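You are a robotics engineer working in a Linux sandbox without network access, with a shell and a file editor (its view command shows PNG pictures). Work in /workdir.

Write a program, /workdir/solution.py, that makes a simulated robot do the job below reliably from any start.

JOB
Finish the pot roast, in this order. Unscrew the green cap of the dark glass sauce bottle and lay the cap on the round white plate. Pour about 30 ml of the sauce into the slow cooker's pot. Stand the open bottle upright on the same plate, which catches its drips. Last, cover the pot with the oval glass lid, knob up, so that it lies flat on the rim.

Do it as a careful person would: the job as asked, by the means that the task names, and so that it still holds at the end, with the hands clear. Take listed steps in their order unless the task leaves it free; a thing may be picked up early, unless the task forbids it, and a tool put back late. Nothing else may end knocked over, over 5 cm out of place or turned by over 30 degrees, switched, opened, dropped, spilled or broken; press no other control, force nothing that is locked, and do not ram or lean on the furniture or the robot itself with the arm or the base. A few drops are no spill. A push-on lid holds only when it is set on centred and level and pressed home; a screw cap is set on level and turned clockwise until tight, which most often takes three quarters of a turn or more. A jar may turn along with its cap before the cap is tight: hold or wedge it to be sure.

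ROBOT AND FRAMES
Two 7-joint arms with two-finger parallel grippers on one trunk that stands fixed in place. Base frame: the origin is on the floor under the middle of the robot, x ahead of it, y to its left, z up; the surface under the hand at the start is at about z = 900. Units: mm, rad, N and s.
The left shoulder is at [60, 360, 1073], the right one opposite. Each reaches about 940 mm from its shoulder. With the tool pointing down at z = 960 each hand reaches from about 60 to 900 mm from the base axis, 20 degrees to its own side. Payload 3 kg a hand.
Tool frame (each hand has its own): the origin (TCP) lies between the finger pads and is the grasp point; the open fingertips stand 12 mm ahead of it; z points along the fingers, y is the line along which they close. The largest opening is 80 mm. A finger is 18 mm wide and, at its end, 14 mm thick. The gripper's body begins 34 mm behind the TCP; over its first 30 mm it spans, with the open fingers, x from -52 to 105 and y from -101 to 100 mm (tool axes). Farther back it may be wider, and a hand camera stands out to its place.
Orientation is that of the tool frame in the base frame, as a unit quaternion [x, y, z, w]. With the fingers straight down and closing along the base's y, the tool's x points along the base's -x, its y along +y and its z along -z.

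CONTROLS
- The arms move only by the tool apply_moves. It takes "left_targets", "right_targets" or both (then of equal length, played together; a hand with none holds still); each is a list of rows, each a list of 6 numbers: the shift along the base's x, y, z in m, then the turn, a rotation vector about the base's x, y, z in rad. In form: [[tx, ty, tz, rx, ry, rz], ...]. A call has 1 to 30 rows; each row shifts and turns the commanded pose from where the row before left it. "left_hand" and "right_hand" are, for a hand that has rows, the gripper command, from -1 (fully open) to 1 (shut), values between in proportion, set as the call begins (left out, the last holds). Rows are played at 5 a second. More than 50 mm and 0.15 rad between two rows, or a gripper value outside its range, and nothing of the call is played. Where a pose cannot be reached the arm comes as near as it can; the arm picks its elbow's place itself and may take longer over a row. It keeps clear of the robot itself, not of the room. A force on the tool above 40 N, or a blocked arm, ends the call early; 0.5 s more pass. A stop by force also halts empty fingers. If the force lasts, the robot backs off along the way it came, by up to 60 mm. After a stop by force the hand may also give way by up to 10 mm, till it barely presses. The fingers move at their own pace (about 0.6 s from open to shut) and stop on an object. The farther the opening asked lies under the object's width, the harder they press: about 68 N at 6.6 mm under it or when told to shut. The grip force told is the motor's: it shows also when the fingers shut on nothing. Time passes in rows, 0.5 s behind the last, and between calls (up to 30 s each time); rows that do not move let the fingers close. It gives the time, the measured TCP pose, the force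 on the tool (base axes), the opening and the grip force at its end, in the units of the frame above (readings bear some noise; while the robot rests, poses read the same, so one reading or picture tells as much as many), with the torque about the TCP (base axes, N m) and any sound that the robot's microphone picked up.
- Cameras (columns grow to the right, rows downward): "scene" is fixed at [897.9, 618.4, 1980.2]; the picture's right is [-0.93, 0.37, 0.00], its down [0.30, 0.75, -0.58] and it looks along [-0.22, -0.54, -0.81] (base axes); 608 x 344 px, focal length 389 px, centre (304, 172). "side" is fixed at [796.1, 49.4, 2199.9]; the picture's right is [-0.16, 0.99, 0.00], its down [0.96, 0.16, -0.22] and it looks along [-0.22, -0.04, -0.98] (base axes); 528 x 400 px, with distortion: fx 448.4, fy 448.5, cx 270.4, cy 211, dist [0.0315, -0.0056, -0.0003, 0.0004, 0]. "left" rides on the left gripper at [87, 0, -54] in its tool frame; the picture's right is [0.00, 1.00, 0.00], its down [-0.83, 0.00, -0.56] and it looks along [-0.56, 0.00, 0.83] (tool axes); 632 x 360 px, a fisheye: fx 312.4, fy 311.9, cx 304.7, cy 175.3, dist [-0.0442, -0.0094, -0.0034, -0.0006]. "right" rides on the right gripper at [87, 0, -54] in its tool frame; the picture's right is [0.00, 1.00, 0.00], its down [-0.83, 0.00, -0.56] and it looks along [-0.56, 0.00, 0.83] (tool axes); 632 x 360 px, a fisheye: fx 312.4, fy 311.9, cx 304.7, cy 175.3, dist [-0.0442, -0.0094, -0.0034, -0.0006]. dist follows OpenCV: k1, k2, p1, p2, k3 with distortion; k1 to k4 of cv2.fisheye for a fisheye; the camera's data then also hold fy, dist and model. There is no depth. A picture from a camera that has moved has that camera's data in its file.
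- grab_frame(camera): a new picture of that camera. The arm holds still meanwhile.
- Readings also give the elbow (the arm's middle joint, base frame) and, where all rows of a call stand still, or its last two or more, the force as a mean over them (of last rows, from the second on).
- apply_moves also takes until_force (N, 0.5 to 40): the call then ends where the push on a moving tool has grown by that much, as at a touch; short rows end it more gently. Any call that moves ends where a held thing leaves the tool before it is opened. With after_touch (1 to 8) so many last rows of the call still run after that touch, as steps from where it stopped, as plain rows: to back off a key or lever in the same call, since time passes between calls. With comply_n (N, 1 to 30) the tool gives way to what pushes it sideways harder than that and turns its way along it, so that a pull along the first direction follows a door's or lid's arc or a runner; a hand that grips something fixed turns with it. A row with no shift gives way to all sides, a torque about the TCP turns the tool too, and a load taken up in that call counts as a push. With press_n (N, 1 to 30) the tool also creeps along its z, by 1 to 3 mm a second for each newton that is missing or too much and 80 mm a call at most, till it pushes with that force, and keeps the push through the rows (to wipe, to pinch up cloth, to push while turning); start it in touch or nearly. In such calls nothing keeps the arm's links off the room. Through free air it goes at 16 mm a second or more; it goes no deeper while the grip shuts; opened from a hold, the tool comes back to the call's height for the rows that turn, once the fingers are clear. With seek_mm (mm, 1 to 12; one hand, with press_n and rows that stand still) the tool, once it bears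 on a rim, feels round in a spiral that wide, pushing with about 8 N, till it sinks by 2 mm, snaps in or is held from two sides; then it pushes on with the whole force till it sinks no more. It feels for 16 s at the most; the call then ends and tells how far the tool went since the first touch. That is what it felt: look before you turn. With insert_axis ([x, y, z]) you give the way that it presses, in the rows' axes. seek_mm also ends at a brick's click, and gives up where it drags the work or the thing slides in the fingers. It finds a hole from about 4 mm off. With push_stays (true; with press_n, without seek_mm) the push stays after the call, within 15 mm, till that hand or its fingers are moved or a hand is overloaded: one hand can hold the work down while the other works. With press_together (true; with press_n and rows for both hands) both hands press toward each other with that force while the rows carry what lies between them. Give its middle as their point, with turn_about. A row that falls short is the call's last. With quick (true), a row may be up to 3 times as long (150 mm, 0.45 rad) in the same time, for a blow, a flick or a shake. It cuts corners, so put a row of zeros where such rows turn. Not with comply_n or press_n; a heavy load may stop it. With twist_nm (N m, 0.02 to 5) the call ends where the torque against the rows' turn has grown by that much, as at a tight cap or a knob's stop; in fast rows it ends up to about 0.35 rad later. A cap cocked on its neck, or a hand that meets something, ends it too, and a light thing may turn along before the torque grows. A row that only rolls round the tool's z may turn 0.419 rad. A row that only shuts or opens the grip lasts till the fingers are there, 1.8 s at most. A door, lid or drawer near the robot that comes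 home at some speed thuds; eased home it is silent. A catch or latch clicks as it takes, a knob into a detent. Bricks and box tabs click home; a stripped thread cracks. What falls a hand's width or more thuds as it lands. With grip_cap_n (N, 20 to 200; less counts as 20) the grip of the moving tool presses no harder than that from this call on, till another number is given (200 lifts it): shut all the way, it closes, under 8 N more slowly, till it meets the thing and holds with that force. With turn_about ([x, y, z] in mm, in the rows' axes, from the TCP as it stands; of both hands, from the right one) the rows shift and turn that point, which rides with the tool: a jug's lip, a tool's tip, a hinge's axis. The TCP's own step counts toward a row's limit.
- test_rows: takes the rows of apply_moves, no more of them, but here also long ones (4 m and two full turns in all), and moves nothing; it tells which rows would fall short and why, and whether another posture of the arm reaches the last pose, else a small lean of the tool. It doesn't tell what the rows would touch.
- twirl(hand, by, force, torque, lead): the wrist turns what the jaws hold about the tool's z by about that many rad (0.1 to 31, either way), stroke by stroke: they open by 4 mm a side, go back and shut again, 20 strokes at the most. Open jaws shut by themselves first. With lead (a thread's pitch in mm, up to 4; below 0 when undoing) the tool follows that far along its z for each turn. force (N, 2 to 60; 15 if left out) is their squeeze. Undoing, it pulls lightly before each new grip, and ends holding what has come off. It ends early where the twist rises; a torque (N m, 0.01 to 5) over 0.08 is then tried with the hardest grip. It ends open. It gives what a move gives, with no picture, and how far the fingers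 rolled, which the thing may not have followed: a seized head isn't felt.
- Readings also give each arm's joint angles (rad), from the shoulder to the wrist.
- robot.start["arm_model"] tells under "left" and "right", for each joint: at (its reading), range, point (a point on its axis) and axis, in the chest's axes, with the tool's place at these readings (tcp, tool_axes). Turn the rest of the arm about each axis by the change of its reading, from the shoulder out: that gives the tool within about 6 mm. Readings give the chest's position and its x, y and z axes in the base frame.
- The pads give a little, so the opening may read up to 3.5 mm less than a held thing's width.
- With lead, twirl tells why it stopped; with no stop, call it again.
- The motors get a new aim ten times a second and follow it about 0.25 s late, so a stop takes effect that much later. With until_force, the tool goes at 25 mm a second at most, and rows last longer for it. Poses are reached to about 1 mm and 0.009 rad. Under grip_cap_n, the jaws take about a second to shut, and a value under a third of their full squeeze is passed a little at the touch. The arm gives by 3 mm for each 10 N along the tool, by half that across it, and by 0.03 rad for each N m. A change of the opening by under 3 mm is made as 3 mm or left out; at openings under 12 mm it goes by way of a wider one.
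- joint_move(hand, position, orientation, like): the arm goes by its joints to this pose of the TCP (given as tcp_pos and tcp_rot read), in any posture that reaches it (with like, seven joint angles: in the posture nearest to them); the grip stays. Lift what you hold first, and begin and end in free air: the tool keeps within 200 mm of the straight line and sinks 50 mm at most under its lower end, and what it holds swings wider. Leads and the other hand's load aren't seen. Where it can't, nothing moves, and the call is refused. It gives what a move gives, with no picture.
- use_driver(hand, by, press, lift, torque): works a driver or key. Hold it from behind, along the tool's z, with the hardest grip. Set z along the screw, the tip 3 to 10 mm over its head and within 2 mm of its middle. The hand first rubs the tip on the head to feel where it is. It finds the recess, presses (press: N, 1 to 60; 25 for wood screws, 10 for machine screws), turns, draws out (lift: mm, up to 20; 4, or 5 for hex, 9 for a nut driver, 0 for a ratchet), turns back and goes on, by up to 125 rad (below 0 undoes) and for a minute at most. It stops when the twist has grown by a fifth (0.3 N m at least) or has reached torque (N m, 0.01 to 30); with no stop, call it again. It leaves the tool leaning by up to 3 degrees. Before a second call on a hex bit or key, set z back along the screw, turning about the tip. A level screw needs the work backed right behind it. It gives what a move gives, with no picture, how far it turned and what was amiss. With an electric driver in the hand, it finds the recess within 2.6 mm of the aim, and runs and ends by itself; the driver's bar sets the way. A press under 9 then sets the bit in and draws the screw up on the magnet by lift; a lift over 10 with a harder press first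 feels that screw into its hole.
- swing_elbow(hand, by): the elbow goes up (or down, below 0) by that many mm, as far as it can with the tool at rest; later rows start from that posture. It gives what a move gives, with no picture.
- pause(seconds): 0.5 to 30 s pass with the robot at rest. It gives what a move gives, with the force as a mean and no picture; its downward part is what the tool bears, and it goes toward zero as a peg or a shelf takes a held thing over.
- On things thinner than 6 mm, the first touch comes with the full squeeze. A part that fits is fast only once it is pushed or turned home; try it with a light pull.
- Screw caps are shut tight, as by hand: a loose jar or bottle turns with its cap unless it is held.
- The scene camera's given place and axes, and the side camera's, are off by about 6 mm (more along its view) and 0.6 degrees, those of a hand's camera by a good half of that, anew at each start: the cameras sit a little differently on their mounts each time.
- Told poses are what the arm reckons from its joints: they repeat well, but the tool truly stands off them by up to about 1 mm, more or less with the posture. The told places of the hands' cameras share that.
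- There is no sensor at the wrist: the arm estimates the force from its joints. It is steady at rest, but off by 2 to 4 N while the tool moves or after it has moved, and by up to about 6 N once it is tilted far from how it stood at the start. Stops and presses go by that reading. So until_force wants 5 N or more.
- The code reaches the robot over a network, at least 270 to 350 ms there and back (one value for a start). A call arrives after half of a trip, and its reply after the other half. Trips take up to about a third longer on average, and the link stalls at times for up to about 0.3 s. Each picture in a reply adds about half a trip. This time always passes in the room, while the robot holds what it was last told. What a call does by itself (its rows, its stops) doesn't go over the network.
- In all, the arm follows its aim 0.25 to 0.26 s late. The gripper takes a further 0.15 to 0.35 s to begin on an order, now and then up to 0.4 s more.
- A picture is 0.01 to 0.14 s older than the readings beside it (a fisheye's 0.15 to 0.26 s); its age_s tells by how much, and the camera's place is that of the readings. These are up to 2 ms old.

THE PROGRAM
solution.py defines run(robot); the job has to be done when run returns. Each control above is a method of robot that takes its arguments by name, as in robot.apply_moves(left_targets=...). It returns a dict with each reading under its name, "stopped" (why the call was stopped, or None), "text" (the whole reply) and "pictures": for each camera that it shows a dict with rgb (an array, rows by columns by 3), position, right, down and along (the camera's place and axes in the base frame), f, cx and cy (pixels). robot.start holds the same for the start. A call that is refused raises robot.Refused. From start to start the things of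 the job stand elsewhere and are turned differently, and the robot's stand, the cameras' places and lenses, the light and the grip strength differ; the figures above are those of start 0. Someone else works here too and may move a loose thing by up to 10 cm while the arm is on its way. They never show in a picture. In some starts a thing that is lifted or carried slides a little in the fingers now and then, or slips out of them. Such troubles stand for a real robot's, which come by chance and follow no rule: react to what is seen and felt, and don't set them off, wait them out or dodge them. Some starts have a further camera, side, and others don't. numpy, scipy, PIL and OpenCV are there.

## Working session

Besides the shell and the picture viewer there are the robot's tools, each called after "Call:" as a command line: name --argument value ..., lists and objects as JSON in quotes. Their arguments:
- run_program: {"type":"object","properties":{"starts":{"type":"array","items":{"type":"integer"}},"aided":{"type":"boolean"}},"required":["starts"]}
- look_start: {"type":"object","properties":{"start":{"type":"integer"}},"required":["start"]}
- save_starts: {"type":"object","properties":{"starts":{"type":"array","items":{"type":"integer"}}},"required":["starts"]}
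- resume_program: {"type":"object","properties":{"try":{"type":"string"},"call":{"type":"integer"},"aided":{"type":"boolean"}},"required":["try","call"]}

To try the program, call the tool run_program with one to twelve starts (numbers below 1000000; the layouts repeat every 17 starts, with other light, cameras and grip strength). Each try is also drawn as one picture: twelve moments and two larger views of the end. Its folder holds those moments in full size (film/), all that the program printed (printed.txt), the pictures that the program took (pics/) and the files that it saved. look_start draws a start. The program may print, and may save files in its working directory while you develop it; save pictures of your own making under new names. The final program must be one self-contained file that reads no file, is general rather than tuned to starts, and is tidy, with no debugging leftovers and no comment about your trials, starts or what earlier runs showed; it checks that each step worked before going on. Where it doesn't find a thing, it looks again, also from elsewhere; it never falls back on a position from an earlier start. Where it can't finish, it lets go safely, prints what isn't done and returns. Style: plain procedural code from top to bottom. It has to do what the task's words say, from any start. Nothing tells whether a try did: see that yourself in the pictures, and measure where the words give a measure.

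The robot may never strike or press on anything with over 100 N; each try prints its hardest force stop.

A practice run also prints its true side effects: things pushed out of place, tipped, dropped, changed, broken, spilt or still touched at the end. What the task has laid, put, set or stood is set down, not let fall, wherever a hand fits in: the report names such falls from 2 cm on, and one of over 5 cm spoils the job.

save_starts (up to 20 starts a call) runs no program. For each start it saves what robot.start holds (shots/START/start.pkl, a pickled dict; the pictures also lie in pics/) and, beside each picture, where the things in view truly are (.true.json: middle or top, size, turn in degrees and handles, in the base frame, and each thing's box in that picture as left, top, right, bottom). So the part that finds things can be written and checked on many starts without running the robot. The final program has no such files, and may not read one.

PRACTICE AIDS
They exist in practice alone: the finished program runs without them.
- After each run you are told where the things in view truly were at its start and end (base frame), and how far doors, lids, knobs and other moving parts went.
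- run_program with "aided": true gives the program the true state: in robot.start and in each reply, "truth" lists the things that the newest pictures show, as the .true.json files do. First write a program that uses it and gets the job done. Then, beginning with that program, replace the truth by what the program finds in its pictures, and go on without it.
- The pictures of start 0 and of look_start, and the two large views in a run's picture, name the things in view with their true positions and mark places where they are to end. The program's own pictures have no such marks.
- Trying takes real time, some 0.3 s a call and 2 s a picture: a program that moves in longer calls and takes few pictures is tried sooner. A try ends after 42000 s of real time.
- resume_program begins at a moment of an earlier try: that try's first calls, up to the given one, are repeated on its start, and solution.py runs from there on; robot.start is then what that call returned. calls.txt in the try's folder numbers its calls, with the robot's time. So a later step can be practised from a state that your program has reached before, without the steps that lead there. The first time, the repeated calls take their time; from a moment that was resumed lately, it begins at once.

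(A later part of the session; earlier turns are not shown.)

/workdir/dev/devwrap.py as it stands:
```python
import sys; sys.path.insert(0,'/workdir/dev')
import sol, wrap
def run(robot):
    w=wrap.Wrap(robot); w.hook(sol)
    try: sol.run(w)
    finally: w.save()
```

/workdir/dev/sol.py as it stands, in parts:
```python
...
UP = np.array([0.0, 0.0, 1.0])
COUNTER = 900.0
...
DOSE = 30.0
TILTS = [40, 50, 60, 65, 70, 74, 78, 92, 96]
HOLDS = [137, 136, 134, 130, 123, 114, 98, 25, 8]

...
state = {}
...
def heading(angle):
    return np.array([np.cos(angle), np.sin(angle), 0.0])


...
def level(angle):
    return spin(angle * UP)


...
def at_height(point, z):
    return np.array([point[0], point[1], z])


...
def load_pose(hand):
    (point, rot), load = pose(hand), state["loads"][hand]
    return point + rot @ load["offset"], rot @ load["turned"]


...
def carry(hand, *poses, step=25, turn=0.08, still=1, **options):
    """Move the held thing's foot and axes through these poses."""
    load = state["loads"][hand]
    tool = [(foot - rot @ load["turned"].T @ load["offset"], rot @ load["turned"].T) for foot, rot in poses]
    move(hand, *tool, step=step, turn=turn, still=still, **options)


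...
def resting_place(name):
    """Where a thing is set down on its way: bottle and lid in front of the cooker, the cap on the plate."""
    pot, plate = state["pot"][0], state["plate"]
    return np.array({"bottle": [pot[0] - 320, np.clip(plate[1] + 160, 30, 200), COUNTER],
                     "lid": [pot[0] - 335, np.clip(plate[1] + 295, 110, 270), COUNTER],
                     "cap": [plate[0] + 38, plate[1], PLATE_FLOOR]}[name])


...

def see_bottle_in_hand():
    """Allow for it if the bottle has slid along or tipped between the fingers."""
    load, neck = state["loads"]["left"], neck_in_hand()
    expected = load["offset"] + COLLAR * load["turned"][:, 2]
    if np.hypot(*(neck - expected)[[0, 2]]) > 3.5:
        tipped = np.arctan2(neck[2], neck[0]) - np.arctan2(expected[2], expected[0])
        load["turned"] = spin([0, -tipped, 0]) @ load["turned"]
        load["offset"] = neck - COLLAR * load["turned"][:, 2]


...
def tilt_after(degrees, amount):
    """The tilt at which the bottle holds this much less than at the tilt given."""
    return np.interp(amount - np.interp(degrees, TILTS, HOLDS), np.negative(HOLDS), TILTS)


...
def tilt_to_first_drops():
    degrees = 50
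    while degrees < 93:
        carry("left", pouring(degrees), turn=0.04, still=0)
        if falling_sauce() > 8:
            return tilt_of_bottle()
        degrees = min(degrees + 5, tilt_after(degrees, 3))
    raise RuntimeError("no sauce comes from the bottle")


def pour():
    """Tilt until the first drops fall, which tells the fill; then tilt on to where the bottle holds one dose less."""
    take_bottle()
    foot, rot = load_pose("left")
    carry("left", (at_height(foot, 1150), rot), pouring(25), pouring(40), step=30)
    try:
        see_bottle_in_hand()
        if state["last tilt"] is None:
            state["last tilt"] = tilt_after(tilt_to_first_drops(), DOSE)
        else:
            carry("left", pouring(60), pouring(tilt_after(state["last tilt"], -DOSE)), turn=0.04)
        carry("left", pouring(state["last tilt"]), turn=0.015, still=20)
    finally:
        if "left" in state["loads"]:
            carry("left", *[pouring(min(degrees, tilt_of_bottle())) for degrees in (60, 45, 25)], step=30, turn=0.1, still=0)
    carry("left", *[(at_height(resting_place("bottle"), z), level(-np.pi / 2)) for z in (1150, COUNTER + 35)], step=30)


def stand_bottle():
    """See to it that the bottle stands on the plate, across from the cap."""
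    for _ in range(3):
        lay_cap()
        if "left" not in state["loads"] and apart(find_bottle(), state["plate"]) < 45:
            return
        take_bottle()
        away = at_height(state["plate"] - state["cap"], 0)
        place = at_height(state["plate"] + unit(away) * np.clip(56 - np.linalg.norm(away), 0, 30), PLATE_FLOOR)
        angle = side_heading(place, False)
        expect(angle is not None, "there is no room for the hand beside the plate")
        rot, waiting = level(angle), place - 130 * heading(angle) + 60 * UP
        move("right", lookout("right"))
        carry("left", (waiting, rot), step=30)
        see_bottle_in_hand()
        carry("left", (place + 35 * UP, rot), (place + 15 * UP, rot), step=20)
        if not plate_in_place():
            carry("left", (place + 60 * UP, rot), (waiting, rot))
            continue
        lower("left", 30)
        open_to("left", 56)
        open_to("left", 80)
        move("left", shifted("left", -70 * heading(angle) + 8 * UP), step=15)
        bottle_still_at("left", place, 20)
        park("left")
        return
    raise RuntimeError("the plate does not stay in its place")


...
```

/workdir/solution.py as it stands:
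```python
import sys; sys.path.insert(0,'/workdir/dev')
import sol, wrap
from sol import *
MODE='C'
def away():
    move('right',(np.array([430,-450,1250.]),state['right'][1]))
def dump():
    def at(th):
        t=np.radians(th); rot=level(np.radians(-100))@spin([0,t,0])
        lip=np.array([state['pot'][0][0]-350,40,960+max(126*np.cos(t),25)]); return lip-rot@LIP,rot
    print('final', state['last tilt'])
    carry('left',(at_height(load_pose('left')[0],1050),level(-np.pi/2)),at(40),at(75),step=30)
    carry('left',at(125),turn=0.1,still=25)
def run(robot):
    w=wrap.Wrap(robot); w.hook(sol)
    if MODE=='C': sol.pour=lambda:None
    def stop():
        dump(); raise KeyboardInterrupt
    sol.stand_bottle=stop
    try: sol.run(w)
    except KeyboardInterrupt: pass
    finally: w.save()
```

```bash
cd /workdir; grep -n "^10[3-9] " runs/022_start26/trace.txt | cut -c1-420; echo; grep -n "passed its limit" runs/022_start20/trace.txt | cut -c1-420;  echo; grep -h "'right_targets': 20, 'until_force': 6" runs/022*/trace.txt | cut -c1-200; grep -n "^8[0-4] " runs/022_start20/trace.txt | cut -c1-250
```

```text
113:103 192.3 apply_moves {'right_targets': 4} r [500.7, -429.1, 1369.0] F[-1.1, -1.3, -1.2] gap 37.6/0.1 q[0.45, -0.27, -0.48, 1.55, -0.13, 1.84, -1.62]  
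114:104 pic right [('browni', [431.0, 30.0, 991.0], -175.0, 0), ('side p', [378.0, -167.0, 910.0], 108.0, 0), ('glass ', [742.0, -346.0, 938.0], -2.0, 0), ('bottle', [416.0, -167.0, 914.0], -5.0, 0)]
115:105 194.0 apply_moves {'right_targets': 2} r [500.6, -429.3, 1368.9] F[-1.1, -1.3, -1.4] gap 37.6/0.0 q[0.45, -0.27, -0.48, 1.55, -0.13, 1.83, -1.62]  
116:106 pic right [('browni', [431.0, 30.0, 991.0], -175.0, 0), ('side p', [378.0, -167.0, 910.0], 108.0, 0), ('glass ', [742.0, -346.0, 938.0], -2.0, 0), ('bottle', [416.0, -167.0, 914.0], -5.0, 0)]
118:107 196.1 apply_moves {'left_targets': 23} l [430.5, 30.3, 1108.1] F[-0.1, 2.9, -3.0] gap 29.9/0.1 q[0.0, -0.23, 0.36, 2.61, 1.89, 1.38, 0.74] stopped in row 5 (left hand): the held thing left the tool; the commanded pose is now the measured one {'stopped in row 5 (left hand)': 'the held thing left the tool; the commanded pose is now the measured one'}
119:108 197.9 pause {'seconds': 1} l [430.6, 30.2, 1107.9] F[0.0, 2.8, -2.5] gap 0.0/48.3 q[0.0, -0.23, 0.36, 2.61, 1.89, 1.39, 0.73]  
121:109 pic scene [('browni', [504.0, 53.0, 923.0], 106.0, 90), ('side p', [378.0, -167.0, 910.0], 108.0, 0), ('glass ', [742.0, -346.0, 938.0], -2.0, 0), ('bottle', [416.0, -167.0, 914.0], -5.0, 0)]

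94:85 161.2 apply_moves {'right_targets': 20, 'until_force': 6} r [475.1, -206.4, 922.6] F[-0.2, -0.4, 0.2] gap 26.6/37.6 q[0.04, -0.06, 0.32, 2.58, 0.04, 0.62, 0.32] stopped in row 14 (right hand): the force on the tool passed its limit at 40 N (the readings are from after the stop); the commanded pose is now the measured one {'stops so far': '1, the hardest at 40 N', 'stopped in row 14 (right hand)': 'the force on 

79 143.5 apply_moves {'right_targets': 20, 'until_force': 6} r [484.9, -195.7, 922.2] F[-0.2, -0.4, -0.5] gap 26.5/38.3 q[0.17, -0.03, 0.2, 2.54, 0.01, 0.63, 0.36] stopped in row 13 (right hand): the 
79 146.9 apply_moves {'right_targets': 20, 'until_force': 6} r [506.2, -374.7, 919.3] F[1.1, -0.7, 1.7] gap 26.6/37.8 q[0.05, -0.04, -0.08, 2.57, -0.02, 0.62, -0.03] stopped in row 15 (right hand): th
85 161.2 apply_moves {'right_targets': 20, 'until_force': 6} r [475.1, -206.4, 922.6] F[-0.2, -0.4, 0.2] gap 26.6/37.6 q[0.04, -0.06, 0.32, 2.58, 0.04, 0.62, 0.32] stopped in row 14 (right hand): the 
85 155.5 apply_moves {'right_targets': 20, 'until_force': 6} r [454.0, -131.9, 922.6] F[3.1, 0.0, 0.1] gap 26.4/34.3 q[0.3, -0.03, 0.22, 2.54, 0.0, 0.63, 0.52] stopped in row 15 (right hand): the forc
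79 146.1 apply_moves {'right_targets': 20, 'until_force': 6} r [454.2, -250.1, 920.2] F[1.0, -0.3, 1.2] gap 26.7/36.8 q[0.13, -0.15, 0.15, 2.69, 0.04, 0.59, 0.24] stopped in row 16 (right hand): the f
79 144.5 apply_moves {'right_targets': 20, 'until_force': 6} r [453.8, -163.9, 919.5] F[0.7, -0.4, -0.1] gap 26.4/37.5 q[0.21, -0.06, 0.25, 2.59, 0.03, 0.61, 0.43] stopped in row 15 (right hand): the 
79 142.3 apply_moves {'right_targets': 20, 'until_force': 6} r [501.1, -101.5, 921.9] F[0.6, 0.4, 0.5] gap 26.6/38.4 q[0.24, 0.12, 0.29, 2.35, -0.06, 0.68, 0.58] stopped in row 13 (right hand): the fo
98 181.4 apply_moves {'right_targets': 20, 'until_force': 6} r [416.6, -167.6, 922.4] F[-0.6, -0.8, 0.0] gap 26.6/34.5 q[0.19, -0.17, 0.32, 2.69, 0.08, 0.61, 0.44] stopped in row 14 (right hand): the 
88:80 151.8 apply_moves {'right_targets': 9} r [425.2, -132.7, 956.4] F[-0.9, -1.1, -1.7] gap 26.6/37.5 q[0.27, -0.18, 0.29, 2.59, 0.08, 0.72, -1.08]  
89:81 pic left [('browni', [430.0, 28.0, 989.0], -100.0, 0), ('side p', [439.0, -207.0, 910.0], -86.0, 0), ('glass ', [742.0, -246.0, 938.0], -2.0, 0), ('bottle', [425.0, -131.0, 948.0], -162.0, 0)]
91:82 155.8 apply_moves {'right_targets': 13} r [475.0, -206.6, 952.9] F[-0.5, 0.1, -2.0] gap 26.6/37.3 q[0.04, -0.13, 0.31, 2.56, 0.07, 0.71, 0.3]  
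92:83 pic right [('browni', [430.0, 28.0, 989.0], -100.0, 0), ('side p', [439.0, -207.0, 910.0], -86.0, 0), ('glass ', [742.0, -246.0, 938.0], -2.0, 0), ('bottle', [476.0, -207.0, 945.0], 108.0, 1)]
93:84 157.7 apply_moves {'right_targets': 2} r [475.0, -206.5, 936.7] F[0.2, -0.9, -1.2] gap 26.6/38.1 q[0.04, -0.1, 0.32, 2.57, 0.06, 0.66, 0.31]  
```

```bash
cd /workdir && python3 - <<'E'
s=open('dev/sol.py').read()
def rep(a,b,n=1):
    global s
    assert s.count(a)>=1,a
    s=s.replace(a,b)
rep('''TILTS = [40, 50, 60, 65, 70, 74, 78, 92, 96]
HOLDS = [137, 136, 134, 130, 123, 114, 98, 25, 8]''','''TILTS = [40, 50, 60, 65, 70, 74, 78, 94, 98, 105]
HOLDS = [137, 136, 134, 130, 123, 113, 97, 22, 8, 0]''')
rep('tilt_after(degrees, 3))','tilt_after(degrees, 3.3))')
rep('''    see_bottle_in_hand()
    carry("left", (resting_place("bottle") + 28 * UP, level(-np.pi / 2)))


# The cap''','''    see_bottle_in_hand()
    carry("left", *[(resting_place("bottle") + height * UP, level(-np.pi / 2)) for height in (28, 7)])


# The cap''')
rep('''    see_bottle_in_hand()
    carry("left", (resting_place("bottle") + 28 * UP, level(-np.pi / 2)))
    foot, rot = load_pose("left")[0]''','''    see_bottle_in_hand()
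    carry("left", (resting_place("bottle") + 7 * UP, level(-np.pi / 2)))
    foot, rot = load_pose("left")[0]''')
rep('for z in (1150, COUNTER + 35)], step=30)','for z in (1150, COUNTER + 20)], step=30)')
rep('''        carry("left", (waiting, rot), step=30)
''','''        carry("left", (at_height(state["bottle"], waiting[2]), load_pose("left")[1]), (waiting, rot), step=30)
''')
rep('place - 130 * heading(angle) + 60 * UP','place - 130 * heading(angle) + 35 * UP')
rep('carry("left", (place + 60 * UP, rot), (waiting, rot))','carry("left", (place + 35 * UP, rot), (waiting, rot))')
open('dev/sol.py','w').write(s)
E
sed -n '/^def stand_bottle/,/^# The lid/p' dev/sol.py; cp dev/sol.py solution.py
```

```text
def stand_bottle():
    """See to it that the bottle stands on the plate, across from the cap."""
    for _ in range(3):
        lay_cap()
        if "left" not in state["loads"] and apart(find_bottle(), state["plate"]) < 45:
            return
        take_bottle()
        away = at_height(state["plate"] - state["cap"], 0)
        place = at_height(state["plate"] + unit(away) * np.clip(56 - np.linalg.norm(away), 0, 30), PLATE_FLOOR)
        angle = side_heading(place, False)
        expect(angle is not None, "there is no room for the hand beside the plate")
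        rot, waiting = level(angle), place - 130 * heading(angle) + 35 * UP
        move("right", lookout("right"))
        carry("left", (at_height(state["bottle"], waiting[2]), load_pose("left")[1]), (waiting, rot), step=30)
        see_bottle_in_hand()
        carry("left", (place + 35 * UP, rot), (place + 15 * UP, rot), step=20)
        if not plate_in_place():
            carry("left", (place + 35 * UP, rot), (waiting, rot))
            continue
        lower("left", 30)
        open_to("left", 56)
        open_to("left", 80)
        move("left", shifted("left", -70 * heading(angle) + 8 * UP), step=15)
        bottle_still_at("left", place, 20)
        park("left")
        return
    raise RuntimeError("the plate does not stay in its place")


# The lid
```

Call:
run_program --starts '[27,28,29,30,31,32,33,36]'

```text
start 27: the program ran to its end; ended at 469 s after 281 calls; force stops 0; side effects: none; picture: runs/023_start27/film.png
truly, at the start (base frame, mm): browning sauce bottle middle [274.0, 157.0, 963.0], turned -150.0 degrees; side plate middle [323.0, -209.0, 910.0], turned 169.0 degrees; slow cooker pot middle [700.0, 200.0, 1036.0], turned -90.0 degrees; glass lid middle [692.0, -246.0, 938.0], turned -2.0 degrees; pot rim top [700.0, 200.0, 1092.0], turned -90.0 degrees; onion piece middle [624.0, 277.0, 1065.0], turned -162.0 degrees; onion piece middle [619.0, 204.0, 1066.0], turned -6.0 degrees; onion piece middle [644.0, 182.0, 1066.0], turned -128.0 degrees; onion piece middle [678.0, 329.0, 1066.0], turned -82.0 degrees; onion piece middle [708.0, 68.0, 1065.0], turned -150.0 degrees
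truly, at the end (base frame, mm): browning sauce bottle middle [304.0, -213.0, 969.0], turned -120.0 degrees; side plate middle [323.0, -209.0, 910.0], turned 169.0 degrees; slow cooker pot middle [700.0, 200.0, 1036.0], turned -90.0 degrees; glass lid middle [700.0, 199.0, 1131.0], turned 90.0 degrees; pot rim top [700.0, 200.0, 1092.0], turned -90.0 degrees; onion piece middle [631.0, 299.0, 1067.0], turned -27.0 degrees; onion piece middle [645.0, 314.0, 1066.0], turned -9.0 degrees; onion piece middle [657.0, 324.0, 1067.0], turned -20.0 degrees; onion piece middle [647.0, 302.0, 1066.0], turned -1.0 degrees; onion piece middle [624.0, 277.0, 1066.0], turned -162.0 degrees; onion piece middle [678.0, 329.0, 1067.0], turned -82.0 degrees; onion piece middle [673.0, 297.0, 1067.0], turned -43.0 degrees; onion piece middle [721.0, 331.0, 1066.0], turned -143.0 degrees; onion piece middle [619.0, 204.0, 1066.0], turned -6.0 degrees
truly, parts that move: heat dial turns from -60 (shut) to 60 (open) degrees: -60 at the start, -60 to -60 on the way, -60 at the end; clear key slides from 0 (shut) to 2 (open) mm: -0 at the start, -0 to -0 on the way, -0 at the end; timer key slides from 0 (shut) to 2 (open) mm: -0 at the start, -0 to -0 on the way, -0 at the end
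Trying to fetch the lid: the lid is no longer where it lay
Trying to fetch the lid: the lid is not in the right hand's grip
Trying to fetch the lid: the lid is not in the right hand's grip
Trying to cover the pot: the lid is not in the left hand's grip
Done

start 28: the program ran to its end; ended at 348 s after 210 calls; force stops 0; side effects: none; picture: runs/023_start28/film.png
truly, at the start (base frame, mm): browning sauce bottle middle [512.0, -168.0, 963.0], turned -42.0 degrees; side plate middle [403.0, -355.0, 910.0], turned 17.0 degrees; slow cooker pot middle [750.0, 100.0, 1036.0], turned -90.0 degrees; glass lid middle [742.0, -346.0, 938.0], turned -2.0 degrees; pot rim top [750.0, 100.0, 1092.0], turned -90.0 degrees; bottle cap middle [512.0, -168.0, 1021.0], turned -41.0 degrees
truly, at the end (base frame, mm): browning sauce bottle middle [388.0, -357.0, 969.0], turned -62.0 degrees; side plate middle [403.0, -355.0, 910.0], turned 17.0 degrees; slow cooker pot middle [750.0, 100.0, 1036.0], turned -90.0 degrees; glass lid middle [750.0, 100.0, 1131.0], turned 90.0 degrees; pot rim top [750.0, 100.0, 1092.0], turned -90.0 degrees; bottle cap middle [443.0, -354.0, 914.0], turned 107.0 degrees
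truly, parts that move: heat dial turns from -60 (shut) to 60 (open) degrees: -60 at the start, -60 to -60 on the way, -60 at the end; crockery cupboard drawer slides from 0 (shut) to 475 (open) mm: 0 at the start, 0 to 0 on the way, 0 at the end; clear key slides from 0 (shut) to 2 (open) mm: -0 at the start, -0 to -0 on the way, -0 at the end; timer key slides from 0 (shut) to 2 (open) mm: -0 at the start, -0 to -0 on the way, -0 at the end
Done

start 29: the program ran to its end; ended at 503 s after 292 calls; force stops 0; side effects: none; picture: runs/023_start29/film.png
truly, at the start (base frame, mm): browning sauce bottle middle [529.0, 128.0, 963.0], turned -52.0 degrees; side plate middle [403.0, -279.0, 910.0], turned 53.0 degrees; slow cooker pot middle [750.0, 150.0, 1036.0], turned -90.0 degrees; glass lid middle [742.0, -296.0, 938.0], turned -2.0 degrees; pot rim top [750.0, 150.0, 1092.0], turned -90.0 degrees; onion piece middle [674.0, 227.0, 1065.0], turned -162.0 degrees; onion piece middle [695.0, 264.0, 1065.0], turned -9.0 degrees; onion piece middle [669.0, 154.0, 1066.0], turned -6.0 degrees; onion piece middle [723.0, 247.0, 1067.0], turned -43.0 degrees; onion piece middle [728.0, 279.0, 1066.0], turned -82.0 degrees; onion piece middle [694.0, 132.0, 1066.0], turned -128.0 degrees; bottle cap middle [529.0, 128.0, 1021.0], turned -52.0 degrees; onion piece middle [708.0, 90.0, 1065.0], turned -114.0 degrees; onion piece middle [727.0, 86.0, 1066.0], turned -120.0 degrees; onion piece middle [693.0, 35.0, 1066.0], turned -67.0 degrees; heat dial middle [586.0, 195.0, 972.0], turned to -60.0 degrees (shut -60.0, open 60.0)
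truly, at the end (base frame, mm): browning sauce bottle middle [379.0, -281.0, 969.0], turned -48.0 degrees; side plate middle [403.0, -279.0, 910.0], turned 53.0 degrees; slow cooker pot middle [750.0, 150.0, 1036.0], turned -90.0 degrees; glass lid middle [750.0, 149.0, 1131.0], turned 90.0 degrees; pot rim top [750.0, 150.0, 1092.0], turned -90.0 degrees
truly, parts that move: heat dial turns from -60 (shut) to 60 (open) degrees: -60 at the start, -60 to -60 on the way, -60 at the end; crockery cupboard drawer slides from 0 (shut) to 475 (open) mm: 0 at the start, 0 to 0 on the way, 0 at the end; timer key slides from 0 (shut) to 2 (open) mm: -0 at the start, -0 to -0 on the way, -0 at the end; clear key slides from 0 (shut) to 2 (open) mm: -0 at the start, -0 to -0 on the way, -0 at the end
Trying to fetch the lid: the lid is no longer where it lay
Trying to cover the pot: the lid has slid in the fingers
Trying to cover the pot: the lid is not in the left hand's grip
Done

start 30: the program ran to its end; ended at 345 s after 198 calls; force stops 0; side effects: none; picture: runs/023_start30/film.png
truly, at the start (base frame, mm): browning sauce bottle middle [300.0, 139.0, 963.0], turned -168.0 degrees; side plate middle [384.0, -243.0, 910.0], turned 88.0 degrees; slow cooker pot middle [700.0, 100.0, 1036.0], turned -90.0 degrees; glass lid middle [692.0, -346.0, 938.0], turned -2.0 degrees; pot rim top [700.0, 100.0, 1092.0], turned -90.0 degrees; onion piece middle [624.0, 177.0, 1065.0], turned -162.0 degrees; onion piece middle [619.0, 104.0, 1066.0], turned -6.0 degrees; bottle cap middle [300.0, 139.0, 1021.0], turned -167.0 degrees; onion piece middle [678.0, 229.0, 1066.0], turned -82.0 degrees; onion piece middle [644.0, 82.0, 1066.0],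 turned -128.0 degrees; heat dial middle [536.0, 145.0, 972.0], turned to -60.0 degrees (shut -60.0, open 60.0)
truly, at the end (base frame, mm): browning sauce bottle middle [371.0, -244.0, 969.0], turned -140.0 degrees; side plate middle [384.0, -243.0, 910.0], turned 88.0 degrees; slow cooker pot middle [700.0, 100.0, 1036.0], turned -90.0 degrees; glass lid middle [700.0, 98.0, 1131.0], turned 91.0 degrees; pot rim top [700.0, 100.0, 1092.0], turned -90.0 degrees
truly, parts that move: heat dial turns from -60 (shut) to 60 (open) degrees: -60 at the start, -60 to -60 on the way, -60 at the end; clear key slides from 0 (shut) to 2 (open) mm: -0 at the start, -0 to -0 on the way, -0 at the end; timer key slides from 0 (shut) to 2 (open) mm: -0 at the start, -0 to -0 on the way, -0 at the end
Done

start 31: the program ran to its end; ended at 390 s after 225 calls; force stops 0; side effects: none; picture: runs/023_start31/film.png
truly, at the start (base frame, mm): browning sauce bottle middle [440.0, 104.0, 963.0], turned -36.0 degrees; side plate middle [368.0, -162.0, 910.0], turned -174.0 degrees; slow cooker pot middle [750.0, 150.0, 1036.0], turned -90.0 degrees; glass lid middle [742.0, -296.0, 938.0], turned -2.0 degrees; pot rim top [750.0, 150.0, 1092.0], turned -90.0 degrees; onion piece middle [669.0, 154.0, 1066.0], turned -6.0 degrees; onion piece middle [674.0, 227.0, 1065.0], turned -162.0 degrees; bottle cap middle [440.0, 104.0, 1021.0], turned -36.0 degrees; onion piece middle [694.0, 132.0, 1066.0], turned -128.0 degrees; onion piece middle [695.0, 264.0, 1065.0], turned -9.0 degrees; onion piece middle [723.0, 247.0, 1067.0], turned -43.0 degrees; onion piece middle [708.0, 90.0, 1065.0], turned -114.0 degrees; onion piece middle [728.0,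 279.0, 1066.0], turned -82.0 degrees; heat dial middle [586.0, 195.0, 972.0], turned to -60.0 degrees (shut -60.0, open 60.0); beef roast middle [749.0, 175.0, 1026.0], turned -91.0 degrees; onion piece middle [758.0, 18.0, 1065.0], turned -150.0 degrees
truly, at the end (base frame, mm): browning sauce bottle middle [348.0, -166.0, 969.0], turned -43.0 degrees; side plate middle [368.0, -162.0, 910.0], turned -174.0 degrees; slow cooker pot middle [750.0, 150.0, 1036.0], turned -90.0 degrees; glass lid middle [751.0, 150.0, 1131.0], turned 89.0 degrees; pot rim top [750.0, 150.0, 1092.0], turned -90.0 degrees; onion piece middle [681.0, 249.0, 1067.0], turned -28.0 degrees
truly, parts that move: heat dial turns from -60 (shut) to 60 (open) degrees: -60 at the start, -60 to -60 on the way, -60 at the end; timer key slides from 0 (shut) to 2 (open) mm: -0 at the start, -0 to -0 on the way, -0 at the end; clear key slides from 0 (shut) to 2 (open) mm: -0 at the start, -0 to -0 on the way, -0 at the end; crockery cupboard drawer slides from 0 (shut) to 475 (open) mm: 0 at the start, 0 to 0 on the way, 0 at the end
Trying to cover the pot: the lid is not in the left hand's grip
Done

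start 32: the program ran to its end; ended at 402 s after 233 calls; force stops 0; side effects: none; picture: runs/023_start32/film.png
truly, at the start (base frame, mm): browning sauce bottle middle [411.0, -101.0, 963.0], turned -113.0 degrees; side plate middle [378.0, -307.0, 910.0], turned 62.0 degrees; slow cooker pot middle [750.0, 100.0, 1036.0], turned -90.0 degrees; glass lid middle [742.0, -346.0, 938.0], turned -2.0 degrees; pot rim top [750.0, 100.0, 1092.0], turned -90.0 degrees; onion piece middle [669.0, 104.0, 1066.0], turned -6.0 degrees; onion piece middle [694.0, 82.0, 1066.0], turned -128.0 degrees; onion piece middle [674.0, 177.0, 1065.0], turned -162.0 degrees; bottle cap middle [411.0, -101.0, 1021.0], turned -113.0 degrees; heat dial middle [586.0, 145.0, 972.0], turned to -60.0 degrees (shut -60.0, open 60.0); onion piece middle [728.0, 229.0, 1066.0], turned -82.0 degrees; beef roast middle [749.0, 125.0, 1026.0], turned -91.0 degrees; onion piece middle [817.0, 34.0, 1067.0], turned -35.0 degrees
truly, at the end (base frame, mm): browning sauce bottle middle [364.0, -309.0, 969.0], turned -106.0 degrees; side plate middle [378.0, -307.0, 910.0], turned 62.0 degrees; slow cooker pot middle [750.0, 100.0, 1036.0], turned -90.0 degrees; glass lid middle [751.0, 100.0, 1131.0], turned 91.0 degrees; pot rim top [750.0, 100.0, 1092.0], turned -90.0 degrees
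truly, parts that move: heat dial turns from -60 (shut) to 60 (open) degrees: -60 at the start, -60 to -60 on the way, -60 at the end; crockery cupboard drawer slides from 0 (shut) to 475 (open) mm: 0 at the start, 0 to 0 on the way, 0 at the end; clear key slides from 0 (shut) to 2 (open) mm: -0 at the start, -0 to -0 on the way, -0 at the end; timer key slides from 0 (shut) to 2 (open) mm: -0 at the start, -0 to -0 on the way, -0 at the end
Trying to fetch the lid: the lid is no longer where it lay
Trying to fetch the lid: the lid is not in the right hand's grip
Done

start 33: the program ran to its end; ended at 422 s after 242 calls; force stops 0; side effects: none; picture: runs/023_start33/film.png
truly, at the start (base frame, mm): browning sauce bottle middle [531.0, 226.0, 963.0], turned 76.0 degrees; side plate middle [377.0, -118.0, 910.0], turned 9.0 degrees; slow cooker pot middle [750.0, 200.0, 1036.0], turned -90.0 degrees; glass lid middle [742.0, -246.0, 938.0], turned -2.0 degrees; pot rim top [750.0, 200.0, 1092.0], turned -90.0 degrees; bottle cap middle [531.0, 226.0, 1021.0], turned 76.0 degrees; onion piece middle [669.0, 204.0, 1066.0], turned -6.0 degrees; onion piece middle [674.0, 277.0, 1065.0], turned -162.0 degrees; onion piece middle [697.0, 302.0, 1065.0], turned -1.0 degrees; onion piece middle [695.0, 314.0, 1065.0], turned -9.0 degrees; onion piece middle [694.0, 182.0, 1066.0], turned -128.0 degrees; onion piece middle [707.0, 324.0, 1066.0], turned -21.0 degrees; onion piece middle [723.0, 297.0, 1067.0], turned -43.0 degrees; onion piece middle [708.0, 140.0, 1065.0], turned -114.0 degrees; onion piece middle [728.0, 329.0, 1066.0], turned -82.0 degrees; onion piece middle [693.0, 85.0, 1066.0], turned -67.0 degrees
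truly, at the end (base frame, mm): browning sauce bottle middle [359.0, -123.0, 969.0], turned 76.0 degrees; side plate middle [377.0, -118.0, 910.0], turned 9.0 degrees; slow cooker pot middle [750.0, 200.0, 1036.0], turned -90.0 degrees; glass lid middle [751.0, 201.0, 1131.0], turned 90.0 degrees; pot rim top [750.0, 200.0, 1092.0], turned -90.0 degrees; onion piece middle [681.0, 299.0, 1067.0], turned -27.0 degrees; onion piece middle [695.0, 314.0, 1066.0], turned -9.0 degrees; onion piece middle [708.0, 324.0, 1067.0], turned -19.0 degrees; onion piece middle [674.0, 277.0, 1066.0], turned -162.0 degrees; onion piece middle [697.0, 302.0, 1066.0], turned -1.0 degrees; onion piece middle [728.0, 329.0, 1067.0], turned -82.0 degrees
truly, parts that move: heat dial turns from -60 (shut) to 60 (open) degrees: -60 at the start, -60 to -60 on the way, -60 at the end; clear key slides from 0 (shut) to 2 (open) mm: -0 at the start, -0 to -0 on the way, -0 at the end; timer key slides from 0 (shut) to 2 (open) mm: -0 at the start, -0 to -0 on the way, -0 at the end
Trying to fetch the lid: the lid is no longer where it lay
Done

start 36: the program ran to its end; ended at 376 s after 223 calls; force stops 0; side effects: none; picture: runs/023_start36/film.png
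truly, at the start (base frame, mm): browning sauce bottle middle [342.0, 216.0, 963.0], turned 129.0 degrees; side plate middle [389.0, -235.0, 910.0], turned 0.0 degrees; slow cooker pot middle [700.0, 150.0, 1036.0], turned -90.0 degrees; glass lid middle [692.0, -296.0, 938.0], turned -2.0 degrees; pot rim top [700.0, 150.0, 1092.0], turned -90.0 degrees; bottle cap middle [342.0, 216.0, 1021.0], turned 129.0 degrees; onion piece middle [624.0, 227.0, 1065.0], turned -162.0 degrees; onion piece middle [619.0, 154.0, 1066.0], turned -6.0 degrees; onion piece middle [644.0, 132.0, 1066.0], turned -128.0 degrees; onion piece middle [678.0, 279.0, 1066.0], turned -82.0 degrees
truly, at the end (base frame, mm): browning sauce bottle middle [372.0, -238.0, 969.0], turned 138.0 degrees; side plate middle [389.0, -235.0, 910.0], turned 0.0 degrees; slow cooker pot middle [700.0, 150.0, 1036.0], turned -90.0 degrees; glass lid middle [701.0, 149.0, 1131.0], turned 90.0 degrees; pot rim top [700.0, 150.0, 1092.0], turned -90.0 degrees; onion piece middle [645.0, 264.0, 1066.0], turned -9.0 degrees; onion piece middle [658.0, 274.0, 1067.0], turned -20.0 degrees; onion piece middle [631.0, 249.0, 1067.0], turned -27.0 degrees; onion piece middle [647.0, 252.0, 1066.0], turned -2.0 degrees; onion piece middle [678.0, 279.0, 1067.0], turned -82.0 degrees; onion piece middle [624.0, 227.0, 1066.0], turned -162.0 degrees; onion piece middle [702.0, 285.0, 1066.0], turned -29.0 degrees; onion piece middle [673.0, 247.0, 1067.0], turned -43.0 degrees
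truly, parts that move: heat dial turns from -60 (shut) to 60 (open) degrees: -60 at the start, -60 to -60 on the way, -60 at the end; timer key slides from 0 (shut) to 2 (open) mm: -0 at the start, -0 to -0 on the way, -0 at the end; clear key slides from 0 (shut) to 2 (open) mm: -0 at the start, -0 to -0 on the way, -0 at the end
Trying to fetch the lid: the lid is no longer where it lay
Done
```

```bash
cd /workdir; cp solution.py dev/sol_v2.py; ls runs/023_start27 runs/023_start27/pics | head -30; ls runs/023_start27/pics | wc -l; sed -n '170,240p' runs/023_start27/calls.txt | tr '\n' ';'
```

```text
runs/023_start27:
calls.txt
film
film.png
pics
printed.txt
solution.py

runs/023_start27/pics:
000_left.json
000_left.png
000_right.json
000_right.png
000_scene.json
000_scene.png
000_side.json
000_side.png
004_left.json
004_left.png
005_left.json
005_left.png
007_left.json
007_left.png
010_left.json
010_left.png
013_left.json
013_left.png
016_right.json
016_right.png
017_right.json
184
170 271.8 s apply_moves;171 272.1 s grab_frame;172 274.1 s apply_moves;173 276.4 s apply_moves;174 276.7 s grab_frame;175 278.7 s apply_moves;176 279.0 s grab_frame;177 280.8 s apply_moves;178 281.1 s grab_frame;179 283.3 s apply_moves;180 284.5 s apply_moves;181 286.3 s pause;182 288.2 s apply_moves;183 290.2 s apply_moves;184 291.5 s apply_moves;185 295.2 s apply_moves;186 296.4 s apply_moves;187 297.4 s apply_moves;188 299.1 s apply_moves;189 299.5 s grab_frame;190 303.5 s apply_moves;191 303.9 s grab_frame;192 305.5 s apply_moves;193 307.7 s apply_moves;194 308.0 s grab_frame;195 310.0 s apply_moves;196 310.3 s grab_frame;197 312.7 s apply_moves;198 313.0 s grab_frame;199 315.3 s apply_moves;200 317.2 s pause;201 319.0 s apply_moves;202 321.0 s apply_moves;203 322.4 s apply_moves;204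 326.1 s apply_moves;205 327.3 s apply_moves;206 328.3 s apply_moves;207 330.1 s apply_moves;208 330.4 s grab_frame;209 334.4 s apply_moves;210 334.7 s grab_frame;211 336.5 s apply_moves;212 338.9 s apply_moves;213 339.2 s grab_frame;214 341.2 s apply_moves;215 341.5 s grab_frame;216 343.3 s apply_moves;217 343.7 s grab_frame;218 345.9 s apply_moves;219 347.7 s apply_moves;220 351.2 s apply_moves;221 357.6 s apply_moves;222 362.4 s apply_moves;223 364.0 s apply_moves;224 366.0 s apply_moves;225 367.6 s apply_moves;226 371.8 s apply_moves;227 375.6 s apply_moves;228 375.9 s grab_frame;229 379.9 s apply_moves;230 380.2 s grab_frame;231 383.1 s apply_moves;232 383.3 s grab_frame;233 385.1 s apply_moves;234 387.4 s apply_moves;235 387.9 s grab_frame;236 389.9 s apply_moves;237 390.2 s grab_frame;238 391.9 s apply_moves;239 392.3 s grab_frame;240 394.3 s apply_moves;
```

View /workdir/runs/023_start27/film.png

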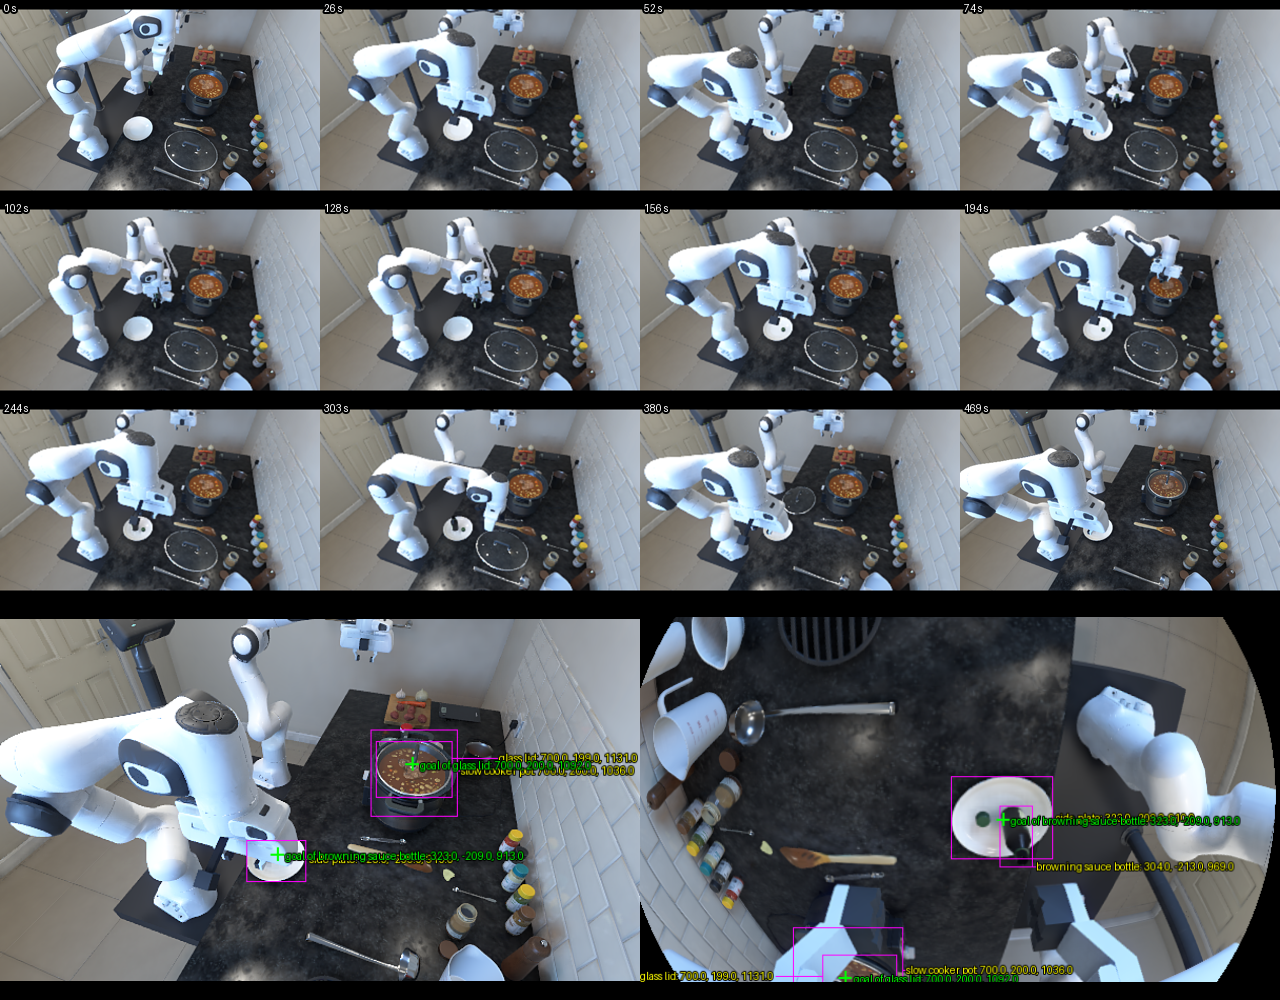

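```bash
cd /workdir && cp dev/devwrap.py solution.py
```

```text
(no output)
```

Call:
run_program --starts '[27,29,31,32,33]' --aided true

```text
start 27: the program ran to its end; ended at 469 s after 281 calls; force stops 0; side effects: none; picture: runs/024_start27/film.png
truly, at the start (base frame, mm): browning sauce bottle middle [274.0, 157.0, 963.0], turned -150.0 degrees; side plate middle [323.0, -209.0, 910.0], turned 169.0 degrees; slow cooker pot middle [700.0, 200.0, 1036.0], turned -90.0 degrees; glass lid middle [692.0, -246.0, 938.0], turned -2.0 degrees; pot rim top [700.0, 200.0, 1092.0], turned -90.0 degrees; onion piece middle [624.0, 277.0, 1065.0], turned -162.0 degrees; onion piece middle [619.0, 204.0, 1066.0], turned -6.0 degrees; onion piece middle [644.0, 182.0, 1066.0], turned -128.0 degrees; onion piece middle [678.0, 329.0, 1066.0], turned -82.0 degrees; onion piece middle [708.0, 68.0, 1065.0], turned -150.0 degrees
truly, at the end (base frame, mm): browning sauce bottle middle [305.0, -216.0, 969.0], turned -120.0 degrees; side plate middle [323.0, -209.0, 910.0], turned 169.0 degrees; slow cooker pot middle [700.0, 200.0, 1036.0], turned -90.0 degrees; glass lid middle [701.0, 198.0, 1135.0], turned 91.0 degrees; pot rim top [700.0, 200.0, 1092.0], turned -90.0 degrees; onion piece middle [631.0, 299.0, 1067.0], turned -27.0 degrees; onion piece middle [645.0, 314.0, 1066.0], turned -9.0 degrees; onion piece middle [657.0, 324.0, 1067.0], turned -20.0 degrees; onion piece middle [647.0, 302.0, 1066.0], turned -3.0 degrees; onion piece middle [624.0, 277.0, 1066.0], turned -162.0 degrees; onion piece middle [678.0, 329.0, 1067.0], turned -82.0 degrees; onion piece middle [673.0, 297.0, 1067.0], turned -43.0 degrees;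 onion piece middle [702.0, 335.0, 1066.0], turned -29.0 degrees; onion piece middle [721.0, 331.0, 1066.0], turned -143.0 degrees; onion piece middle [619.0, 204.0, 1066.0], turned -6.0 degrees
truly, parts that move: heat dial turns from -60 (shut) to 60 (open) degrees: -60 at the start, -60 to -60 on the way, -60 at the end; clear key slides from 0 (shut) to 2 (open) mm: -0 at the start, -0 to -0 on the way, -0 at the end; timer key slides from 0 (shut) to 2 (open) mm: -0 at the start, -0 to -0 on the way, -0 at the end
191 Trying to cover the pot: the lid is not in the left hand's grip
207 Trying to cover the pot: the lid is no longer where it lay
235 Trying to cover the pot: the lid rides on the edge of the rim
251 Trying to cover the pot: the lid is not in the left hand's grip
276 Trying to cover the pot: the lid rides on the edge of the rim
281 Not done: cover the pot; see that cap and bottle are still on the plate

start 29: the program ran to its end; ended at 398 s after 229 calls; force stops 0; side effects: none; picture: runs/024_start29/film.png
truly, at the start (base frame, mm): browning sauce bottle middle [529.0, 128.0, 963.0], turned -52.0 degrees; side plate middle [403.0, -279.0, 910.0], turned 53.0 degrees; slow cooker pot middle [750.0, 150.0, 1036.0], turned -90.0 degrees; glass lid middle [742.0, -296.0, 938.0], turned -2.0 degrees; pot rim top [750.0, 150.0, 1092.0], turned -90.0 degrees; onion piece middle [674.0, 227.0, 1065.0], turned -162.0 degrees; onion piece middle [695.0, 264.0, 1065.0], turned -9.0 degrees; onion piece middle [669.0, 154.0, 1066.0], turned -6.0 degrees; onion piece middle [723.0, 247.0, 1067.0], turned -43.0 degrees; onion piece middle [728.0, 279.0, 1066.0], turned -82.0 degrees; onion piece middle [694.0, 132.0, 1066.0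], turned -128.0 degrees; bottle cap middle [529.0, 128.0, 1021.0], turned -52.0 degrees; onion piece middle [708.0, 90.0, 1065.0], turned -114.0 degrees; onion piece middle [727.0, 86.0, 1066.0], turned -120.0 degrees; onion piece middle [693.0, 35.0, 1066.0], turned -67.0 degrees; heat dial middle [586.0, 195.0, 972.0], turned to -60.0 degrees (shut -60.0, open 60.0)
truly, at the end (base frame, mm): browning sauce bottle middle [386.0, -278.0, 969.0], turned -47.0 degrees; side plate middle [403.0, -279.0, 910.0], turned 53.0 degrees; slow cooker pot middle [750.0, 150.0, 1036.0], turned -90.0 degrees; glass lid middle [750.0, 150.0, 1131.0], turned 90.0 degrees; pot rim top [750.0, 150.0, 1092.0], turned -90.0 degrees
truly, parts that move: heat dial turns from -60 (shut) to 60 (open) degrees: -60 at the start, -60 to -60 on the way, -60 at the end; crockery cupboard drawer slides from 0 (shut) to 475 (open) mm: 0 at the start, 0 to 0 on the way, 0 at the end; timer key slides from 0 (shut) to 2 (open) mm: -0 at the start, -0 to -0 on the way, -0 at the end; clear key slides from 0 (shut) to 2 (open) mm: -0 at the start, -0 to -0 on the way, -0 at the end
229 Done

start 31: the program ran to its end; ended at 357 s after 206 calls; force stops 0; side effects: none; picture: runs/024_start31/film.png
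truly, at the start (base frame, mm): browning sauce bottle middle [440.0, 104.0, 963.0], turned -36.0 degrees; side plate middle [368.0, -162.0, 910.0], turned -174.0 degrees; slow cooker pot middle [750.0, 150.0, 1036.0], turned -90.0 degrees; glass lid middle [742.0, -296.0, 938.0], turned -2.0 degrees; pot rim top [750.0, 150.0, 1092.0], turned -90.0 degrees; onion piece middle [669.0, 154.0, 1066.0], turned -6.0 degrees; onion piece middle [674.0, 227.0, 1065.0], turned -162.0 degrees; bottle cap middle [440.0, 104.0, 1021.0], turned -36.0 degrees; onion piece middle [694.0, 132.0, 1066.0], turned -128.0 degrees; onion piece middle [695.0, 264.0, 1065.0], turned -9.0 degrees; onion piece middle [723.0, 247.0, 1067.0], turned -43.0 degrees; onion piece middle [708.0, 90.0, 1065.0], turned -114.0 degrees; onion piece middle [728.0, 279.0, 1066.0], turned -82.0 degrees; heat dial middle [586.0, 195.0, 972.0], turned to -60.0 degrees (shut -60.0, open 60.0); beef roast middle [749.0, 175.0, 1026.0], turned -91.0 degrees; onion piece middle [758.0, 18.0, 1065.0], turned -150.0 degrees
truly, at the end (base frame, mm): browning sauce bottle middle [351.0, -166.0, 969.0], turned -43.0 degrees; side plate middle [368.0, -162.0, 910.0], turned -174.0 degrees; slow cooker pot middle [750.0, 150.0, 1036.0], turned -90.0 degrees; glass lid middle [752.0, 150.0, 1131.0], turned 89.0 degrees; pot rim top [750.0, 150.0, 1092.0], turned -90.0 degrees
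truly, parts that move: heat dial turns from -60 (shut) to 60 (open) degrees: -60 at the start, -60 to -60 on the way, -60 at the end; timer key slides from 0 (shut) to 2 (open) mm: -0 at the start, -0 to -0 on the way, -0 at the end; clear key slides from 0 (shut) to 2 (open) mm: -0 at the start, -0 to -0 on the way, -0 at the end; crockery cupboard drawer slides from 0 (shut) to 475 (open) mm: 0 at the start, 0 to 0 on the way, 0 at the end
206 Done

start 32: the program ran to its end; ended at 499 s after 287 calls; force stops 0; side effects: none; picture: runs/024_start32/film.png
truly, at the start (base frame, mm): browning sauce bottle middle [411.0, -101.0, 963.0], turned -113.0 degrees; side plate middle [378.0, -307.0, 910.0], turned 62.0 degrees; slow cooker pot middle [750.0, 100.0, 1036.0], turned -90.0 degrees; glass lid middle [742.0, -346.0, 938.0], turned -2.0 degrees; pot rim top [750.0, 100.0, 1092.0], turned -90.0 degrees; onion piece middle [669.0, 104.0, 1066.0], turned -6.0 degrees; onion piece middle [694.0, 82.0, 1066.0], turned -128.0 degrees; onion piece middle [674.0, 177.0, 1065.0], turned -162.0 degrees; bottle cap middle [411.0, -101.0, 1021.0], turned -113.0 degrees; heat dial middle [586.0, 145.0, 972.0], turned to -60.0 degrees (shut -60.0, open 60.0); onion piece middle [728.0, 229.0, 1066.0], turned -82.0 degrees; beef roast middle [749.0, 125.0, 1026.0], turned -91.0 degrees; onion piece middle [817.0, 34.0, 1067.0], turned -35.0 degrees
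truly, at the end (base frame, mm): browning sauce bottle middle [365.0, -307.0, 969.0], turned -106.0 degrees; side plate middle [378.0, -307.0, 910.0], turned 62.0 degrees; slow cooker pot middle [750.0, 100.0, 1036.0], turned -90.0 degrees; glass lid middle [751.0, 99.0, 1131.0], turned 90.0 degrees; pot rim top [750.0, 100.0, 1092.0], turned -90.0 degrees
truly, parts that move: heat dial turns from -60 (shut) to 60 (open) degrees: -60 at the start, -60 to -60 on the way, -60 at the end; crockery cupboard drawer slides from 0 (shut) to 475 (open) mm: 0 at the start, 0 to 0 on the way, 0 at the end; clear key slides from 0 (shut) to 2 (open) mm: -0 at the start, -0 to -0 on the way, -0 at the end; timer key slides from 0 (shut) to 2 (open) mm: -0 at the start, -0 to -0 on the way, -0 at the end
44 Trying to unscrew the cap: the bottle is not in the left hand's grip
220 Trying to cover the pot: the lid is not in the left hand's grip
243 Trying to cover the pot: the lid has slid in the fingers
287 Done

start 33: the program ran to its end; ended at 401 s after 225 calls; force stops 0; side effects: none; picture: runs/024_start33/film.png
truly, at the start (base frame, mm): browning sauce bottle middle [531.0, 226.0, 963.0], turned 76.0 degrees; side plate middle [377.0, -118.0, 910.0], turned 9.0 degrees; slow cooker pot middle [750.0, 200.0, 1036.0], turned -90.0 degrees; glass lid middle [742.0, -246.0, 938.0], turned -2.0 degrees; pot rim top [750.0, 200.0, 1092.0], turned -90.0 degrees; bottle cap middle [531.0, 226.0, 1021.0], turned 76.0 degrees; onion piece middle [669.0, 204.0, 1066.0], turned -6.0 degrees; onion piece middle [674.0, 277.0, 1065.0], turned -162.0 degrees; onion piece middle [697.0, 302.0, 1065.0], turned -1.0 degrees; onion piece middle [695.0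, 314.0, 1065.0], turned -9.0 degrees; onion piece middle [694.0, 182.0, 1066.0], turned -128.0 degrees; onion piece middle [707.0, 324.0, 1066.0], turned -21.0 degrees; onion piece middle [723.0, 297.0, 1067.0], turned -43.0 degrees; onion piece middle [708.0, 140.0, 1065.0], turned -114.0 degrees; onion piece middle [728.0, 329.0, 1066.0], turned -82.0 degrees; onion piece middle [693.0, 85.0, 1066.0], turned -67.0 degrees
truly, at the end (base frame, mm): browning sauce bottle middle [366.0, -122.0, 969.0], turned 76.0 degrees; side plate middle [377.0, -118.0, 910.0], turned 9.0 degrees; slow cooker pot middle [750.0, 200.0, 1036.0], turned -90.0 degrees; glass lid middle [751.0, 200.0, 1131.0], turned 90.0 degrees; pot rim top [750.0, 200.0, 1092.0], turned -90.0 degrees; onion piece middle [681.0, 299.0, 1067.0], turned -27.0 degrees; onion piece middle [695.0, 314.0, 1066.0], turned -9.0 degrees; onion piece middle [707.0, 324.0, 1067.0], turned -20.0 degrees; onion piece middle [674.0, 277.0, 1066.0], turned -162.0 degrees; onion piece middle [697.0, 302.0, 1066.0], turned -2.0 degrees; onion piece middle [728.0, 329.0, 1067.0], turned -82.0 degrees; onion piece middle [723.0, 297.0, 1067.0], turned -43.0 degrees
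truly, parts that move: heat dial turns from -60 (shut) to 60 (open) degrees: -60 at the start, -60 to -60 on the way, -60 at the end; clear key slides from 0 (shut) to 2 (open) mm: -0 at the start, -0 to -0 on the way, -0 at the end; timer key slides from 0 (shut) to 2 (open) mm: -0 at the start, -0 to -0 on the way, -0 at the end
225 Done
```

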